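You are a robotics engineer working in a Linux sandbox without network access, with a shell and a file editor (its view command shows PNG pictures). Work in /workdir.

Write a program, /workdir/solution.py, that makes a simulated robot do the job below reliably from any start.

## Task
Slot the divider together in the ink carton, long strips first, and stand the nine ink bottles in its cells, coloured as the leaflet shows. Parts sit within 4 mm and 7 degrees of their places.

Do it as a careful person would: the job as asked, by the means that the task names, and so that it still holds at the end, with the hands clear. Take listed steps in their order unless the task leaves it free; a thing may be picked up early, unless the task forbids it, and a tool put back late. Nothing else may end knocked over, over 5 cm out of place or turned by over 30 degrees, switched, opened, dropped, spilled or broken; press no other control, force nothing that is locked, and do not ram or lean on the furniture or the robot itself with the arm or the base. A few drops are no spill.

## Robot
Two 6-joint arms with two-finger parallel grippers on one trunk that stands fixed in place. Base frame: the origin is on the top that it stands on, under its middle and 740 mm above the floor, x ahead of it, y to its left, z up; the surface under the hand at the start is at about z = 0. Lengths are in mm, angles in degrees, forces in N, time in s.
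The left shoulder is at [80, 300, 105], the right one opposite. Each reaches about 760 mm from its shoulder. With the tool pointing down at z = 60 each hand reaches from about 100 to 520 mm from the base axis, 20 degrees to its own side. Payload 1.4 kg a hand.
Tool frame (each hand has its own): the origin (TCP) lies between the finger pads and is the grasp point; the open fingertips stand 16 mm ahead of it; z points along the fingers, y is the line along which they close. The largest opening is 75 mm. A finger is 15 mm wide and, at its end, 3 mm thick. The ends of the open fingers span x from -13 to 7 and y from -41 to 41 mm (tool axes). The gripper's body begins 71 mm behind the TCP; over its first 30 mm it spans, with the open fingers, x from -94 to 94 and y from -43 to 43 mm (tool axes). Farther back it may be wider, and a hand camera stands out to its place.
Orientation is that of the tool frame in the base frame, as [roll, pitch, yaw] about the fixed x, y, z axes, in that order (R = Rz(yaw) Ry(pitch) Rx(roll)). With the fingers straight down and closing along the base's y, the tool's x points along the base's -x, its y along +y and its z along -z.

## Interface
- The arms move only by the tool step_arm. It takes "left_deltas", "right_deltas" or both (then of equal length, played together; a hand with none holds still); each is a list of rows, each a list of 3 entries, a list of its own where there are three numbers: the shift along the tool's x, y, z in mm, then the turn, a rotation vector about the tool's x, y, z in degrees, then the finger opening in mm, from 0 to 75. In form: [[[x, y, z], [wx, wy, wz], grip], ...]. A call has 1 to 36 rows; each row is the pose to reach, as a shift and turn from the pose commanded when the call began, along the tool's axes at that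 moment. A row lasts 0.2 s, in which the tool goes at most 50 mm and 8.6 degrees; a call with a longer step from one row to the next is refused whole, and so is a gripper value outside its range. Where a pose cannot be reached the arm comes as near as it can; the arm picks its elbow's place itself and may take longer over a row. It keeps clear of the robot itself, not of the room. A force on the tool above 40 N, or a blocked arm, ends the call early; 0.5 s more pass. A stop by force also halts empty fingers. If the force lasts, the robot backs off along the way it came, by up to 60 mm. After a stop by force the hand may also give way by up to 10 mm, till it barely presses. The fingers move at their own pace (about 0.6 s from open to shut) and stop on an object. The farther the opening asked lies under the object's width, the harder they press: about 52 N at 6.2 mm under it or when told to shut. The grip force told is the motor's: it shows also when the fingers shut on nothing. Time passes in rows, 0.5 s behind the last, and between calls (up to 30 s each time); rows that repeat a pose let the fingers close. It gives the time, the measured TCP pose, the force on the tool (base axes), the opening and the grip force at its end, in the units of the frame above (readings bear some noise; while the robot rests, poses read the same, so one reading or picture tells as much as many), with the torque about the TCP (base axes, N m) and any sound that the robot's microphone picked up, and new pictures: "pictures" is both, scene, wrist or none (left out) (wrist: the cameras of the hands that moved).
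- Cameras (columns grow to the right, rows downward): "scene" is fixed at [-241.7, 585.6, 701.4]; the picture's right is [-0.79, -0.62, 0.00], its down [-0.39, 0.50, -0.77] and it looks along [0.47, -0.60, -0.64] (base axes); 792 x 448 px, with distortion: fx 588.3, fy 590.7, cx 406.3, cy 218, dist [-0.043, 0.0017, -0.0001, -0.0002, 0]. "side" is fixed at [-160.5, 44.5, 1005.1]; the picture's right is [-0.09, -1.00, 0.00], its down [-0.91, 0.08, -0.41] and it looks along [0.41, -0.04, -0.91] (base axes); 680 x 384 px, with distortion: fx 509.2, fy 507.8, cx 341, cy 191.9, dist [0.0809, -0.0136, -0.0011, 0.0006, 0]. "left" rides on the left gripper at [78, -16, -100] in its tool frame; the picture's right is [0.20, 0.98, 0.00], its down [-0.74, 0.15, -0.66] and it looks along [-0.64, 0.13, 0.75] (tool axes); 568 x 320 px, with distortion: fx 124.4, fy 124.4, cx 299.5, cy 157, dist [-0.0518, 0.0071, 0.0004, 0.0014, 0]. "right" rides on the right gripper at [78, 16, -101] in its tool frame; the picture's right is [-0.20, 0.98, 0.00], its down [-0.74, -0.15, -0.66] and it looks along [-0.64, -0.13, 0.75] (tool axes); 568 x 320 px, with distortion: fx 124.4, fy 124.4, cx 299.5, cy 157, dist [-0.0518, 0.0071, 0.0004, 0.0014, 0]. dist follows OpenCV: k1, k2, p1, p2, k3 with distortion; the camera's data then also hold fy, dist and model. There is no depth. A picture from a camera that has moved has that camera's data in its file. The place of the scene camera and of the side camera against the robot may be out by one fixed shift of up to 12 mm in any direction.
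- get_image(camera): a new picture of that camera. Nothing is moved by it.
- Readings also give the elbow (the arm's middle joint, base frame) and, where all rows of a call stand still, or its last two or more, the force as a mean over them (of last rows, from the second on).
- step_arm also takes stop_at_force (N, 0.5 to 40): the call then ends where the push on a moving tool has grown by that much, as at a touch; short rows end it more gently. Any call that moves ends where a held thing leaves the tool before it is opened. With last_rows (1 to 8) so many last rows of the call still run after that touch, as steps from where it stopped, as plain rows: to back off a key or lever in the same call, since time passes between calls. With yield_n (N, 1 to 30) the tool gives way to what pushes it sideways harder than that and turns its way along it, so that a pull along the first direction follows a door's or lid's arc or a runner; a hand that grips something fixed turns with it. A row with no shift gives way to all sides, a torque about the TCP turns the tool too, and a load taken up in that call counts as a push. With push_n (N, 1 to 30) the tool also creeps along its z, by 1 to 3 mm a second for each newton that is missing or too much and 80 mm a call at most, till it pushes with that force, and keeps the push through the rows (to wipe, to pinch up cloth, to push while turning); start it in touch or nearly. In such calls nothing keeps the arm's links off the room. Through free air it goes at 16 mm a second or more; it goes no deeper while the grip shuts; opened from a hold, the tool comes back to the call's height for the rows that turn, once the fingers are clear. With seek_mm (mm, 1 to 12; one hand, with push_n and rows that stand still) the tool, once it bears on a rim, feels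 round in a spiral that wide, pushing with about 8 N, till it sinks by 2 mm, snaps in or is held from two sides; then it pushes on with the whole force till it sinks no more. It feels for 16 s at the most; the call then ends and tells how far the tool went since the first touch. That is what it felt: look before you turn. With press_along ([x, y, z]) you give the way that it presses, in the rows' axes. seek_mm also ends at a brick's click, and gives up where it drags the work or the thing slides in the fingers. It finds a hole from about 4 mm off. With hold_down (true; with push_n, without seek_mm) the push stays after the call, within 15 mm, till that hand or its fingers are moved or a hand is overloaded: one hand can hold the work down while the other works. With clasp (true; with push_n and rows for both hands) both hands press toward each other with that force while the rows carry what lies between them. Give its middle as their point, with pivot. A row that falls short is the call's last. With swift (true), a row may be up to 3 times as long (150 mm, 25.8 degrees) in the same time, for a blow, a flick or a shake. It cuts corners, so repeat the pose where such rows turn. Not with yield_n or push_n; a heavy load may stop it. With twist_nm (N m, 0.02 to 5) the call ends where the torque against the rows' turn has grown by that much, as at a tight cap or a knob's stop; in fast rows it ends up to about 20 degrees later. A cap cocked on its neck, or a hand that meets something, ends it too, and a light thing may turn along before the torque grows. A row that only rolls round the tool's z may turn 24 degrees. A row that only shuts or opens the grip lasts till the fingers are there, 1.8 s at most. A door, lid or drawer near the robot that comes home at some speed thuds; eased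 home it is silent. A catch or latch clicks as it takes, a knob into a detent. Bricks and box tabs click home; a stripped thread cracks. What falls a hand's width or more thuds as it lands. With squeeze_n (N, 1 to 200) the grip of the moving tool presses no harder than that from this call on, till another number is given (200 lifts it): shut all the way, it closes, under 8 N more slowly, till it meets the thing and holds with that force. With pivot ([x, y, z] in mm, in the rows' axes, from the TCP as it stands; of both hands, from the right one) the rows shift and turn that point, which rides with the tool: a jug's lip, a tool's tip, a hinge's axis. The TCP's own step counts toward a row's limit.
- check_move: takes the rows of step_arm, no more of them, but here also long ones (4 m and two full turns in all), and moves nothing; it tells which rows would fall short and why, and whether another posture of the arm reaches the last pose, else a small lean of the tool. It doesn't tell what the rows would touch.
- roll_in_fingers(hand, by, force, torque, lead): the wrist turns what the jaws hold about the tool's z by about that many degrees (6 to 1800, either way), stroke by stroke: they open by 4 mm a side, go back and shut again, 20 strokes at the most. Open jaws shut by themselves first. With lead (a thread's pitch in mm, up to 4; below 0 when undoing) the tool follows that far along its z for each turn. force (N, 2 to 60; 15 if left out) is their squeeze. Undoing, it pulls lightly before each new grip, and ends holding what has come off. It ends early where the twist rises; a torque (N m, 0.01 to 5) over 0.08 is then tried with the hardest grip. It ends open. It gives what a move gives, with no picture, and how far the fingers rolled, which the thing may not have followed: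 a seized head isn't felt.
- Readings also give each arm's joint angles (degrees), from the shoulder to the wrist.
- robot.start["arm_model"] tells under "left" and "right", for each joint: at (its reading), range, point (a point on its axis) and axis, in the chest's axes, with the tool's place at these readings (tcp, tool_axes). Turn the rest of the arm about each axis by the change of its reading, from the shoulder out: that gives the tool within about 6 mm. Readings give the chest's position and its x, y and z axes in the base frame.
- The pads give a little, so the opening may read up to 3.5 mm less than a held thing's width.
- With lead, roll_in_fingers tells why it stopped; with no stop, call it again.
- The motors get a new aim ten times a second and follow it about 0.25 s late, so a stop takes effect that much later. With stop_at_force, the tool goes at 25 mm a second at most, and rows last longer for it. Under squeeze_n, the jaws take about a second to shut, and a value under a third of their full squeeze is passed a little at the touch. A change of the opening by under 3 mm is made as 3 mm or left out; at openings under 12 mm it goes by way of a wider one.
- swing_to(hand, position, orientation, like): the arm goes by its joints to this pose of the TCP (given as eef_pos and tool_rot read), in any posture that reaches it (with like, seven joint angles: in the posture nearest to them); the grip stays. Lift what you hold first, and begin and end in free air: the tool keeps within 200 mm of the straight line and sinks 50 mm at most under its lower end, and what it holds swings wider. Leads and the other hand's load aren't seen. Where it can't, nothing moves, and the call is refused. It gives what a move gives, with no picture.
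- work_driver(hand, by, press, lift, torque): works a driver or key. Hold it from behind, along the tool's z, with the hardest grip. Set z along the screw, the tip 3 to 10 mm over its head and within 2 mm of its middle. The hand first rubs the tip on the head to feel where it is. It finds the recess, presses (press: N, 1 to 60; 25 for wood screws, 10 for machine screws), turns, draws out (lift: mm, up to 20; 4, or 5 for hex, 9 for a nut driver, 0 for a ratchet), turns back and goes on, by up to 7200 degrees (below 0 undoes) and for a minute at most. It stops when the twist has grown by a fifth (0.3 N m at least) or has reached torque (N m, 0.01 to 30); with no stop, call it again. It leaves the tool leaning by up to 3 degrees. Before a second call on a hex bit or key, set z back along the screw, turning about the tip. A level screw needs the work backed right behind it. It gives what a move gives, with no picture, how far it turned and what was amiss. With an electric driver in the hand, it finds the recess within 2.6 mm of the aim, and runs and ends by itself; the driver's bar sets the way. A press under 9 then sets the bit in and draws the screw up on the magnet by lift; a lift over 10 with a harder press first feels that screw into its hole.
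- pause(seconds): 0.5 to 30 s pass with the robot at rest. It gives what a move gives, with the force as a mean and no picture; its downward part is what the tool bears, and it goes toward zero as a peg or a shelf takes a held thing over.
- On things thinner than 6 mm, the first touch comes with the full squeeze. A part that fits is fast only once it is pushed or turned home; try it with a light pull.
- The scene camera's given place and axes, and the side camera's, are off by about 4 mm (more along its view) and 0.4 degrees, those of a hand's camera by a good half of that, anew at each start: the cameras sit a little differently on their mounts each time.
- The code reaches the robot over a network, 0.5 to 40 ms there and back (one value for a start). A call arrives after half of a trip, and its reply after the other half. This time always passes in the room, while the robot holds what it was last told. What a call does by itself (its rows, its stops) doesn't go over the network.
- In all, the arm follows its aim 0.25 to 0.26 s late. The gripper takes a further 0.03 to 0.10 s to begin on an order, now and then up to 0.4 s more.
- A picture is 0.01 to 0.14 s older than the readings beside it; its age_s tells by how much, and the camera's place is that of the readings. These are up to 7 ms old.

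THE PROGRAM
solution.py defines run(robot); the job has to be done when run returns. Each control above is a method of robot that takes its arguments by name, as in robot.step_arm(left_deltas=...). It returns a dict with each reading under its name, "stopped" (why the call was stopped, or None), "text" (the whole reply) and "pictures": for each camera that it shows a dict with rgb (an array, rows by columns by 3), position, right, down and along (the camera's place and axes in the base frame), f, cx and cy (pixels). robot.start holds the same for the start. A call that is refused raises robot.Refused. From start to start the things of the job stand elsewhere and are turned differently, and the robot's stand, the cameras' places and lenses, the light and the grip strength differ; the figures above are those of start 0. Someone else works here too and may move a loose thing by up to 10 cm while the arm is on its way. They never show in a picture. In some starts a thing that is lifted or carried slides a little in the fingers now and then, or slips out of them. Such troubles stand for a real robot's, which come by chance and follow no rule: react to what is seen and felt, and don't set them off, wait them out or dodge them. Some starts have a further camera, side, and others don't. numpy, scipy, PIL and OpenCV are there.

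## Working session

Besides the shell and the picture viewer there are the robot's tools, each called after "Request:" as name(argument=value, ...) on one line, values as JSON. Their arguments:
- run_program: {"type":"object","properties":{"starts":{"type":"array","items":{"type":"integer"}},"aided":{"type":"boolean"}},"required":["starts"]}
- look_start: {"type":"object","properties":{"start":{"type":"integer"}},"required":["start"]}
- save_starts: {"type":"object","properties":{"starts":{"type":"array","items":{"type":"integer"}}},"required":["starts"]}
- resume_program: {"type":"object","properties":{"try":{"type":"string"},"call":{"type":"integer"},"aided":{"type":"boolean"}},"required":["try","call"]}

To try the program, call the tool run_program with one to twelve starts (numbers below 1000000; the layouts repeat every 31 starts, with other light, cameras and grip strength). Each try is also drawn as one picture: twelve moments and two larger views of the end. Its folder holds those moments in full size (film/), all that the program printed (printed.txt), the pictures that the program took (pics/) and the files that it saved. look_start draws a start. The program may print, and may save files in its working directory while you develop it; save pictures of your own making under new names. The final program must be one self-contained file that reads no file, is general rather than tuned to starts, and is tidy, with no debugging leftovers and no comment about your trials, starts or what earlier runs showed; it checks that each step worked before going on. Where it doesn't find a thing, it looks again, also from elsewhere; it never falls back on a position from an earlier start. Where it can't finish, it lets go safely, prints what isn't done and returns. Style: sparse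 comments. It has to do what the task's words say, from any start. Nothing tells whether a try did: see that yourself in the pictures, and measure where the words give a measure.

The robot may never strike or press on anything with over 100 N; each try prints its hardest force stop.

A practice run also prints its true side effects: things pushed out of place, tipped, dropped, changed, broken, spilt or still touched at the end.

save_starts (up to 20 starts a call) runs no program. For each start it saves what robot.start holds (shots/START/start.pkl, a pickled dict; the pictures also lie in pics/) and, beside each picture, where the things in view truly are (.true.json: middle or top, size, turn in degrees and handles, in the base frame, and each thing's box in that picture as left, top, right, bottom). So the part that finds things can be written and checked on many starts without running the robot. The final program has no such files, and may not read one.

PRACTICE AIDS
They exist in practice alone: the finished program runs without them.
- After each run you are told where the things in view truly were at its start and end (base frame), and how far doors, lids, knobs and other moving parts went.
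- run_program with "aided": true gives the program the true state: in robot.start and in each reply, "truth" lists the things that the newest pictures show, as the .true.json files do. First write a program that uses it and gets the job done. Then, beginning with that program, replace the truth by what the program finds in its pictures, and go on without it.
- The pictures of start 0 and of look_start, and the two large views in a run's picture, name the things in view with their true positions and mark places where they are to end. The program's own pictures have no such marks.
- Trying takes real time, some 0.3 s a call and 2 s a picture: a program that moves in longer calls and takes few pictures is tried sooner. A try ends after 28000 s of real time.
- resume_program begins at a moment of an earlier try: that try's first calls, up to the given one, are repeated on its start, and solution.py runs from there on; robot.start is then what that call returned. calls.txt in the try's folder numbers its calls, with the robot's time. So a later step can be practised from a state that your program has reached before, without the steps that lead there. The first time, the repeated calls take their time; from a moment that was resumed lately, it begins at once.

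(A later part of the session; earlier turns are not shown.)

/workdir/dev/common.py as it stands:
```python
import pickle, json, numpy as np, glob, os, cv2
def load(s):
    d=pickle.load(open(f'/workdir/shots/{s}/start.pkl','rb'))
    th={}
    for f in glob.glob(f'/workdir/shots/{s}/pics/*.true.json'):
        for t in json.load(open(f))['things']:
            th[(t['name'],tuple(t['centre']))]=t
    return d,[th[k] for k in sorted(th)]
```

```bash
cd /workdir/dev && cat src/06_scene.py; cat /workdir/solution.py; cat surv.py
```

```text
# ---------------------------------------------------------------- what stands where

BOTTLES = {ink: BottleModel(ink) for ink in INKS}
BOTTLE_BULK = [hull(np.vstack([ring(21.5, 0, 8), ring(21.5, 50, 8), ring(15.2, 61, 8)])),
               hull(np.vstack([ring(15.2, 0, 8), ring(15.2, BOTTLE_HEIGHT, 8)]))]
POLE = [hull(np.vstack([ring(55, 0, 8), ring(55, 85, 8)])), hull(np.vstack([ring(38, 0, 8), ring(32, 900, 8)]))]
LEAFLET_BULK = [hull(np.vstack([on_sheet([-215, 215], [0, 300]), on_sheet([-215, 215], 0) + 140 * EX]))]
UNKNOWN = np.array([60.0, 60.0, 15 * DEG])


class Thing:
    """Something that stands on the table; value holds its x, y and yaw."""

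    def __init__(self, name, model, frame):
        self.name, self.model, self.contents, self.votes = name, model, [], 0
        self.value = np.array([frame[0, 3], frame[1, 3], yaw_of(frame)])

    @property
    def frame(self):
        return on_table(*self.value)

    def bulk(self):
        return placed(BOTTLE_BULK if self.name in INKS else self.model.solids + self.contents, self.frame)


class FixedCamera:
    """value holds the shift and turn of its true place from the given one."""

    def __init__(self, name, picture):
        self.name, self.given, self.value = name, View(picture).frame, np.zeros(6)


def nearest(things, place, reach):
    distances = {thing: np.linalg.norm(thing.value[:2] - place) for thing in things}
    return min((thing for thing in things if distances[thing] < reach), key=distances.get, default=None)


def arm_bulk(arm):
    centres, radii = body(arm, arm.posture, hand_spheres(arm, arm.opening))
    points = centres[:, None] + radii[:, None, None] * grid(*[(-0.75, 0.75)] * 3)
    return [hull(points[part].reshape(-1, 3)) for part in (np.s_[:-14], np.s_[-14:-11], np.s_[-12:-6], np.s_[-7:])]


class Scene:
    """One Kalman filter over the things' places, the arms' joint errors and the fixed cameras' errors."""

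    def __init__(self, robot):
        self.robot, self.rows, self.spread = robot, {}, np.zeros((0, 0))
        self.arms = [Arm(robot, name) for name in ("left", "right")]
        self.cameras = [FixedCamera(name, picture) for name, picture in robot.start["pictures"].items()
                        if name not in ("left", "right")]
        for arm in self.arms:
            self.add(arm, np.radians([1.5, 2, 2, 2, 2, 1.5]))
        for camera in self.cameras:
            self.add(camera, [7.0] * 3 + [0.4 * DEG] * 3)
        self.pictured = {arm: arm.joints for arm in self.arms}
        self.mounts = {arm: [] for arm in self.arms}
        self.things, self.carton, self.stand = [], None, None
        self.leaflet, self.leaflet_score, self.charts = None, 0.0, Counter()

    @property
    def bottles(self):
        return [thing for thing in self.things if thing.name in INKS]

    def add(self, member, sigmas):
        self.rows[member] = len(self.spread) + np.arange(len(sigmas))
        self.spread = np.pad(self.spread, (0, len(sigmas)))
        self.loosen(member, sigmas)

    def loosen(self, member, sigmas):
        self.spread[self.rows[member], self.rows[member]] += np.square(sigmas)

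    def look(self, eye, held=()):
        """A new picture; held lists solids, in the tool frame, of what that hand carries."""
        view = View(self.robot.get_image(camera=eye.name)["pictures"][eye.name])
        view.eye, view.hand = eye, []
        view.room = POLE + [solid for arm in self.arms if arm is not eye for solid in arm_bulk(arm)]
        if eye in self.arms:
            if eye.opening > 70:
                self.find_fingers(view, eye)
            links = eye.posture - eye.value
            view.place = lambda value: eye.tool(links + value) @ eye.mount
            view.hand = placed(hand_solids(eye.opening) + list(held), inverse(eye.mount), 2.0)
            view.joints = eye.joints
        else:
            view.place = functools.partial(nudged, eye.given)
        self.prepare(view)
        return view

    def find_fingers(self, view, arm):
        """Sets the camera's place on the hand by where it sees the open fingers."""
        spread = np.diag([3.0] * 3 + [0.001] * 3) ** 2
        found = fit(view, finger_model(75.0), inverse(arm.mount), spread, reaches=(4, 3, 2, 1.5))
        if found.support > 0.55:
            self.mounts[arm].append(inverse(found.frame)[:3, 3])
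            arm.mount[:3, 3] = np.median(self.mounts[arm], 0)

    def prepare(self, view, *subjects):
        """Brings the view's place up to date, and lists what may hide the subjects in it."""
        view.frame = view.place(view.eye.value)
        solids = view.room + [solid for thing in self.things if thing not in subjects for solid in thing.bulk()]
        if self.leaflet is not None:
            solids += placed(LEAFLET_BULK, self.leaflet)
        view.in_front = view.hand + placed(solids, inverse(view.frame))

    def fit_thing(self, view, thing, start):
        def relative(change):
            return inverse(view.place(view.eye.value + change[:6])) @ on_table(*(thing.value + change[6:]))

        self.prepare(view, thing)
        guess, rows = relative(np.zeros(9)), np.r_[self.rows[view.eye], self.rows[thing]]
        slopes = np.stack([between(guess, relative(d)) for d in np.eye(9) * 1e-4], -1) * 1e4
        pixel = np.linalg.norm(guess[:3, 3]) / view.focal[0]
        noise = pixel * np.repeat([0.2, (0.7 if thing.name in INKS else 0.15) * DEG], 3)
        spread = slopes @ self.spread[np.ix_(rows, rows)] @ slopes.T + np.diag(noise ** 2)
        found = fit(view, thing.model, guess, spread, None if start is None else inverse(view.frame) @ start)
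        gain = self.spread[:, rows] @ slopes.T @ np.linalg.inv(spread)
        gained = spread - np.linalg.inv(np.linalg.inv(spread) + found.information)
        return found, gain @ between(guess, found.frame), gain @ gained @ gain.T

    def observe(self, view, thing, start=None, least=0.55):
        """Fits the thing's model to the picture and takes the result in; False if it does not fit."""
        if view.eye in self.arms and view.joints is not self.pictured[view.eye]:
            # The links flex by a share of the joints' travel.
            self.loosen(view.eye, np.hypot(0.05 * DEG, 0.012 * (view.joints - self.pictured[view.eye])))
            self.pictured[view.eye] = view.joints
        found, change, gained = self.fit_thing(view, thing, start)
        self.last = found
        if found.support < least or found.count < 12:
            return False
        self.spread -= gained
        for member, rows in self.rows.items():
            member.value = member.value + change[rows]
        self.prepare(view)
        return True

    def enter(self, view, thing, least=0.55):
        """Takes a newly seen thing in, if its model fits."""
        self.add(thing, UNKNOWN)
        if not self.observe(view, thing, least=least):
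            del self.rows[thing]
            return None
        self.things.append(thing)
        return thing

    def discover(self, views, name, model, swing):
        """Takes the carton or the stand in from the view that shows it best."""
        options = []
        for view in views:
            self.prepare(view)
            for place in blobs(view, "card", 30, 110, 0.3, 3):
                pixel = np.linalg.norm(view.frame[:3, 3] - [*place, 0]) / view.focal[0]
                if pixel < 4.5 and not nearest([thing for thing in (self.carton, self.stand) if thing], place, 100):
                    frame, score = search(view, functools.partial(swatches, model), on_table(*place), 45, swing, 9.0)
                    options.append((score - 0.03 * pixel, view, frame))
        for score, view, frame in sorted(options, key=lambda option: -option[0]):
            thing = score > 0.56 and self.enter(view, Thing(name, model, frame), 0.8 if name == 'carton' else 0.6)
            if score>0.56: DEBUG(name,view.eye.name,'%.2f'%score,frame[:2,3],self.last[2:])
            if thing:
                return thing
        return None

    def refind(self, view, thing, reach, swing):
        """Looks for a known thing round about its place."""
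        self.prepare(view, thing)
        start, score = search(view, functools.partial(swatches, thing.model), thing.frame, reach, swing)
        return start if score > 0.6 else None

    def spot_leaflet(self, view):
        view.frame, view.in_front = view.place(view.eye.value), []
        frame, score = search(view, leaflet_swatches, on_table(480, -80), (170, 480), 10 * DEG, 8.0)
        chart, margin = read_chart(view, frame)
        DEBUG('  leaf',frame[:2,3].round(),'%.2f %.2f'%(score,margin),''.join(c[0] for c in chart))
        if score + 0.15 * margin > max(self.leaflet_score, 0.75):
            self.leaflet, self.leaflet_score = frame, score + 0.15 * margin
        if score > 0.6 and margin > 0.1:
            self.charts[chart] += margin

    def spot_bottles(self, view):
        """Finds the bottles that stand in view, and drops those that are plainly no longer there."""
        seen = []
        for ink in INKS:
            sample = functools.partial(swatches, BOTTLES[ink])
            self.prepare(view)
            for place in blobs(view, ink, 60, 30, 0.4, 10):
                known = [bottle for bottle in self.bottles if bottle.name == ink]
                self.prepare(view, nearest([bottle for bottle in known if bottle not in seen], place, 80))
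                if not view.visible(apply(inverse(view.frame), [(*place, 60)])).all():
                    continue
                frame, score = search(view, sample, on_table(*place), 36, 0)
                bottle = nearest(known, frame[:2, 3], 38)
                if score < 0.55 or bottle in seen:
                    continue
                if bottle is None:
                    seen.append(score > 0.64 and self.enter(view, Thing(ink, BOTTLES[ink], frame), 0.5))
                elif self.observe(view, bottle, frame, 0.5):
                    seen.append(bottle)
                LOG.append((view.eye.name,ink,frame[:2,3],score,*self.last[2:],np.linalg.norm(view.frame[:3,3]-frame[:3,3])/view.focal[0]))
        for bottle in self.bottles:
            bottle.votes = min(bottle.votes + (bottle in seen), 2) - 2 * (bottle not in seen and self.absent(view, bottle))
            if bottle.votes <= 0:
                DEBUG('dropped',bottle.name,bottle.value)
                self.things.remove(bottle)

    def absent(self, view, bottle):
        """Whether the view shows the bottle's place well, and none of its ink there."""
        self.prepare(view, bottle)
        points = apply(inverse(view.frame) @ bottle.frame, np.vstack([ring(8, z, 4) for z in (50, 62, 74)]))
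        clear = view.visible(points).all() and np.linalg.norm(points[0]) < 3.5 * view.focal[0]
        return clear and view.read(view.match(bottle.name), view.project(points)).mean() < 0.15

    def digest(self, views):
        if self.leaflet is None:
            for view in views:
                self.spot_leaflet(view)
        self.carton = self.carton or self.discover(views, "carton", carton_model(), 90 * DEG)
        self.stand = self.stand or self.discover(views, "stand", stand_model(range(4)), 180 * DEG)
        for view in views:
            for thing in filter(None, (self.carton, self.stand)):
                start = self.refind(view, thing, 60, 10 * DEG)
                if start is not None:
                    self.observe(view, thing, start, 0.65)
            self.spot_bottles(view)
import sys
sys.path.insert(0,'/workdir/dev')
from lib import *
import pickle
def run(robot):
    arms={h:Arm(robot,h) for h in ('left','right')}; log=[]; err=[]
    def go(arm,q):
        mid=arm.posture.copy(); mid[1:5]=CARRY[1:5]
        arm.follow([mid,q],35.); err.append(np.degrees(arm.posture-q))
    def snap(name):
        p=robot.get_image(camera=name)['pictures'][name]
        log.append((name,{h:(a.joints.copy(),a.play.copy(),a.opening) for h,a in arms.items()},p))
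    def post(j1,j6=0,far=False):
        return np.radians([j1,-12,85,75,90,j6]) if far else CARRY+np.radians([j1,0,0,0,0,j6])
    for h,a in arms.items():
        a.restate_aim(); go(a,post(-25))
    for c in robot.start['pictures']:
        if c not in arms: snap(c)
    for h,a in arms.items():
        snap(h)
        for q in (post(25),post(70),post(50,70,True),post(10,-70,True),post(0,70,True)):
            go(a,q); snap(h)
        go(a,post(-25))
    print(np.abs(err).mean(0),np.degrees(arms['right'].lag).T)
    pickle.dump((robot.start,log),open('log.pkl','wb'))
from lib import *
from common import load
import types,time,sys,pickle,glob
def truth(s):
    d,t=load(s)
    c=[x for x in t if x['name']=='ink carton'][0]; C=np.r_[c['centre'][:2],c['yaw']*DEG]
    B=[(x['name'].split()[0],np.array(x['centre'][:2])) for x in t if 'bottle' in x['name']]
    L=[x for x in t if 'long' in x['name']]; Sh=[x for x in t if 'short' in x['name']]
    a=np.mean([x['centre'] for x in L],0); b=np.mean([x['centre'] for x in Sh],0)
    return C,np.r_[((a+b)/2)[:2],np.arctan2(*(b-a)[1::-1])-np.pi/2],B
import lib
def replay(s,skip=()):
    start,log=pickle.load(open(f'../runs/013_start{s}/log.pkl','rb'))
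    rob=types.SimpleNamespace(start=start); sc=Scene(rob)
    def views(which):
        for k in which:
            name,st,p=log[k]
            if name in skip: continue
            for a in sc.arms: a.joints,a.play,a.opening=st[a.name]
            eye=[e for e in sc.arms+sc.cameras if e.name==name][0]
            rob.get_image=lambda camera:{'pictures':{camera:p}}
            yield sc.look(eye)
    return sc,views
if __name__=='__main__':
  ALL=[]; lib.DEBUG=lambda *a: a[0]!='  leaf' and print('   ',*a)
  for s in map(int,sys.argv[1:]):
    C,S,B=truth(s); sc,views=replay(s,['side']); print('start',s); t0=time.time(); LOG.clear()
    for which in ([0,1,2,3,4,8,9,10],[5,6,7,11,12,13]):
        sc.digest(list(views(which)))
        print(sc.carton and sc.carton.value-C,sc.stand and sc.stand.value-S,'%.0fs'%(time.time()-t0),sc.leaflet[:2,3],[round(float(x),2) for x in sc.charts.values()],len(sc.bottles),' '.join('%s%d:%.0f'%(b.name[0],b.votes,min(np.linalg.norm(b.value[:2]-p) for n,p in B if n==b.name)) for b in sc.bottles))
    for e in LOG: ALL.append((s,*e,min(np.linalg.norm(e[2]-p) for n,p in B if n==e[1])))
  T=np.array([e[4:] for e in ALL if e[-1]<35]); print(len(T),np.percentile(T,[1,5,25,50,95],axis=0))
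  for e in ALL:
    if e[-1]>=35 and e[4]>0.52: print(e[:3],e[3].round(),np.array(e[4:]))
```

```bash
cd /workdir/dev && cat plan_test.py; cat common.py show.py; ls ../runs; ls ../start0/pics; cat ../shots/0/pics/000_scene.true.json | head -c 2500
```

```text
from lib import *
from common import load
import types,time,sys,pickle
leaf=pickle.load(open('leaf.pkl','rb'))
BULK=[hull(np.vstack([ring(21.5,0,8),ring(21.5,50,8),ring(15.2,61,8)])),hull(np.vstack([ring(15.2,0,8),ring(15.2,79,8)]))]
def fixed(leaflet,right):
    sheet=on_sheet([-900,215],[-5,300]); 
    wedge=hull(np.vstack([sheet,sheet*[0,1,1]+300*EX]))
    return [box((-900,-1500,-100),(1500,1500,0)),hull(np.vstack([ring(55,0,8),ring(55,85,8)])),hull(np.vstack([ring(38,0,8),ring(30,900,8)])),
       box((-900,-1500,0),(-130,1500,1500)),box((-900,-1500,0),(1500,right,1500))]+placed([wedge,box((170,-1500,0),(900,1500,1500))],leaflet)
def plan(arms,source,target,grasps,turns_pick,turns_place,hp,hq,op,oq,sp,sq,load):
    out=[]
    for arm in arms:
        best=None
        for cost,carried in grasps:
            if best and best.cost<cost: break
            a=best_column(arm,source,turns_pick,carried,hp,op,load,sp)
            b=a and best_column(arm,target,turns_place,carried,hq,oq,load,sq)
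            if b and (not best or cost+a.cost+b.cost<best.cost): best=Plan(cost+a.cost+b.cost,arm,carried,a,b)
        if best: out.append(best)
    if not out and len(sys.argv)>1:
        from diag import why
        print('source',source[:3,3],yaw_of(source)/DEG,'target',target[:3,3],yaw_of(target)/DEG)
        for arm in arms:
          for cost,carried in grasps:
            if abs(inverse(carried)[0,3])>25: continue
            a=why(arm,source,turns_pick,carried,hp,hand_spheres(arm,op),sp,1); b=why(arm,target,turns_place,carried,hq,hand_spheres(arm,oq),sq,1)
            if a and b: print(arm.name[0],'%.0f'%np.degrees(np.arctan2(inverse(carried)[0,2],-carried[2,2])),a,b)
        raise SystemExit
    return min(out,key=lambda p:p.cost) if out else None
def desc(p):
    if not p: return '  NONE  '
    return '%s%2.0f%s/%.1f'%(p.arm.name[0],np.degrees(np.arccos(-p.carried[2,2])),'*' if abs(inverse(p.carried)[0,3])>25 else '',p.cost)
for s in map(int,sys.argv[1:]) if sys.argv[1:] else range(31):
    d,t=load(s); t0=time.time()
    arms=[Arm(types.SimpleNamespace(start=d),h) for h in ('left','right')]
    c=[x for x in t if x['name']=='ink carton'][0]; C=on_table(*c['centre'][:2],c['yaw']*DEG)
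    B={tuple(x['centre'][:2]):x['name'].split()[0] for x in t if 'bottle' in x['name']}
    L=[x for x in t if 'long' in x['name']]; Sh=[x for x in t if 'short' in x['name']]
    a=np.mean([x['centre'] for x in L],0); b=np.mean([x['centre'] for x in Sh],0)
    S=on_table(*((a+b)/2)[:2],np.arctan2(*(b-a)[1::-1])-np.pi/2)
    room=fixed(leaf[s][0],min(-500,min(y for x,y in B)-200))
    strips=[('long',pose((0,y,25))) for y in (-23.5,23.5)]+[('short',pose((x,0,25),(0,0,np.pi/2))) for x in (-26.5,26.5)]
    bott=lambda skip=None:[q for p in B if p!=skip for q in placed(BULK,on_table(*p))]
    row=[]
    G=sorted([(0.012*abs(tl-15)+0.5*(x!=0)+(0.4 if tl>35 else 0),grasp((x-5+tl/4,0,13),tl*DEG)) for tl in (-25,-12,0,10,20,30,40,48) for x in (0,-48,48)],key=lambda g:g[0])
    for k in range(4):
        sp=room+bott()+placed(stand_model(range(k+1,4)).solids,S)+placed(carton_model(strips[:k]).solids,C)
        p=plan(arms,S@slot_frame(k),C@strips[k][1],G,{0:0,np.pi:0},{0:0,np.pi:0},[0,22,45,65,85],[0,30,60,75,90],28,14,sp,sp,np.array([(x,0,-17,4) for x in np.linspace(-73,73,7)]))
        row.append(desc(p))
    row.append('|')
    G=sorted([(0.012*abs(tl-15)+(0.4 if tl>35 else 0),grasp((0,0,70),tl*DEG)) for tl in (-12,0,12,22,32,42,50)],key=lambda g:g[0])
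    pat='blue green red green yellow green red green blue'.split(); inside=[]
    T=np.radians(np.arange(0,360,15))
    for k,ink in enumerate(pat):
        cell=C@pose(((k%3-1)*53,(1-k//3)*47,4))
        p0=min([p for p in B if B[p]==ink],key=lambda p:np.hypot(*(p-C[:2,3])))
        sp=room+bott(p0)+placed(stand_model([]).solids,S)+placed(carton_model(strips).solids,C)+inside
        p=plan(arms,on_table(*p0),cell,G,{a:0 for a in T},{a:0.8*np.sin(a)**2 for a in T},[0,20,40,66,92],[0,27,54,73,92],50,34,sp,sp,np.array([(12*np.cos(a),12*np.sin(a),7,8) for a in np.arange(8)*np.pi/4]))
        row.append(desc(p)+('' if p else str(p0))); del B[p0]; inside+=placed(BULK,cell)
    print(s,' '.join(row),'%.0fs'%(time.time()-t0),flush=True)
import pickle, json, numpy as np, glob, os, cv2
def load(s):
    d=pickle.load(open(f'/workdir/shots/{s}/start.pkl','rb'))
    th={}
    for f in glob.glob(f'/workdir/shots/{s}/pics/*.true.json'):
        for t in json.load(open(f))['things']:
            th[(t['name'],tuple(t['centre']))]=t
    return d,[th[k] for k in sorted(th)]
import cv2,sys,numpy as np
# show.py scale ncols files...
sc=float(sys.argv[1]); n=int(sys.argv[2]); ims=[]
for f in sys.argv[3:]:
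    crop=None
    if ':' in f:
        f,c=f.split(':'); crop=[int(a) for a in c.split(',')]
    im=cv2.imread(f)
    if crop: im=im[crop[1]:crop[3],crop[0]:crop[2]]
    g=min(3,230/np.percentile(im,99.5))
    im=np.clip(im*g,0,255).astype(np.uint8)
    im=cv2.resize(im,None,fx=sc,fy=sc,interpolation=cv2.INTER_CUBIC if sc>=1 else cv2.INTER_AREA)
    cv2.putText(im,f.split('/')[-1][:-4],(3,14),0,0.45,(0,255,255),1)
    ims.append(im)
H=max(i.shape[0] for i in ims);W=max(i.shape[1] for i in ims)
ims=[np.pad(i,((0,H-i.shape[0]),(0,W-i.shape[1]),(0,0))) for i in ims]
while len(ims)%n: ims.append(ims[0]*0)
cv2.imwrite('/tmp/m.png',np.vstack([np.hstack(ims[i:i+n]) for i in range(0,len(ims),n)]))
003_start9
004_start0
006_start0
007_start0
008_start0
009_start1
009_start13
009_start14
009_start2
009_start23
009_start9
010_start14
010_start9
011_start14
012_start20
013_start0
013_start13
013_start14
013_start16
013_start20
013_start26
013_start28
013_start4
013_start6
013_start7
000_left.json
000_left.png
000_right.json
000_right.png
000_scene.json
000_scene.png
000_side.json
000_side.png
{"time_s": 0.0, "things": [{"name": "ink carton", "centre": [249.0, 81.0, 25.0], "size": [163.0, 145.0, 50.0], "yaw": -94.0, "tilt": 0, "foot_top_z": [0.0, 50.0], "box": [302, 209, 419, 324]}, {"name": "long divider strip", "centre": [205.0, 268.0, 33.0], "size": [153.0, 4.0, 42.0], "yaw": -73.0, "tilt": 0, "foot_top_z": [12.0, 54.0], "box": [254, 336, 286, 396]}, {"name": "short divider strip", "centre": [289.0, 294.0, 33.0], "size": [135.0, 4.0, 42.0], "yaw": -73.0, "tilt": 0, "foot_top_z": [12.0, 54.0], "box": [202, 285, 262, 371]}, {"name": "long divider strip", "centre": [247.0, 281.0, 33.0], "size": [153.0, 4.0, 42.0], "yaw": -73.0, "tilt": 0, "foot_top_z": [12.0, 54.0], "box": [226, 307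, 277, 386]}, {"name": "short divider strip", "centre": [331.0, 307.0, 33.0], "size": [135.0, 4.0, 42.0], "yaw": -73.0, "tilt": 0, "foot_top_z": [12.0, 54.0], "box": [175, 277, 238, 361]}, {"name": "red ink bottle", "centre": [155.0, -352.0, 40.0], "size": [40.0, 40.0, 79.0], "yaw": 166.0, "tilt": 0, "foot_top_z": [0.0, 79.0], "box": [519, 139, 540, 181]}, {"name": "green ink bottle", "centre": [111.0, 61.0, 40.0], "size": [40.0, 40.0, 79.0], "yaw": -39.0, "tilt": 0, "foot_top_z": [0.0, 79.0], "box": [415, 262, 441, 313]}, {"name": "blue ink bottle", "centre": [270.0, -154.0, 40.0], "size": [40.0, 40.0, 79.0], "yaw": 172.0, "tilt": 0, "foot_top_z": [0.0, 79.0], "box": [416, 163, 439, 206]}, {"name": "green ink bottle", "centre": [354.0, -168.0, 40.0], "size": [40.0, 40.0, 79.0], "yaw": -59.0, "tilt": 0, "foot_top_z": [0.0, 79.0], "box": [387, 144, 408, 186]}, {"name": "yellow ink bottle", "centre": [379.0, 2.0, 40.0], "size": [40.0, 40.0, 79.0], "yaw": 78.0, "tilt": 0, "foot_top_z": [0.0, 79.0], "box": [316, 180, 340, 225]}, {"name": "green ink bottle", "centre": [72.0, -153.0, 40.0], "size": [40.0, 40.0, 79.0], "yaw": -4.0, "tilt": 0, "foot_top_z": [0.0, 79.0], "box": [505, 204, 532, 250]}, {"name": "blue ink bottle", "centre": [328.0, -330.0, 40.0], "size": [40.0, 40.0, 79.0], "yaw": 88.0, "tilt": 0, "foot_top_z": [0.0, 79.0], "box": [444, 116, 464, 156]}, {"name": "green ink bottle", "centre": [303.0, -246.0, 40.0], "size": [40.0, 40.0, 79.0], "yaw": -103.0, "tilt": 0, "foot_top_z": [0.0, 79.0], "box": [431, 136, 451, 178]}, {"name": "red ink bottle", "centre": [187.0, -150.0, 40.0], "size": [40.0, 40.0, 79.0], "yaw": -90.0, "tilt": 0, "foot_top_z": [0.0, 79.0], "box": [450, 180, 474, 225]}, {"name": "strip stand", "centre": [268.0, 288.0, 11.0], "size": [100.0, 17
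```

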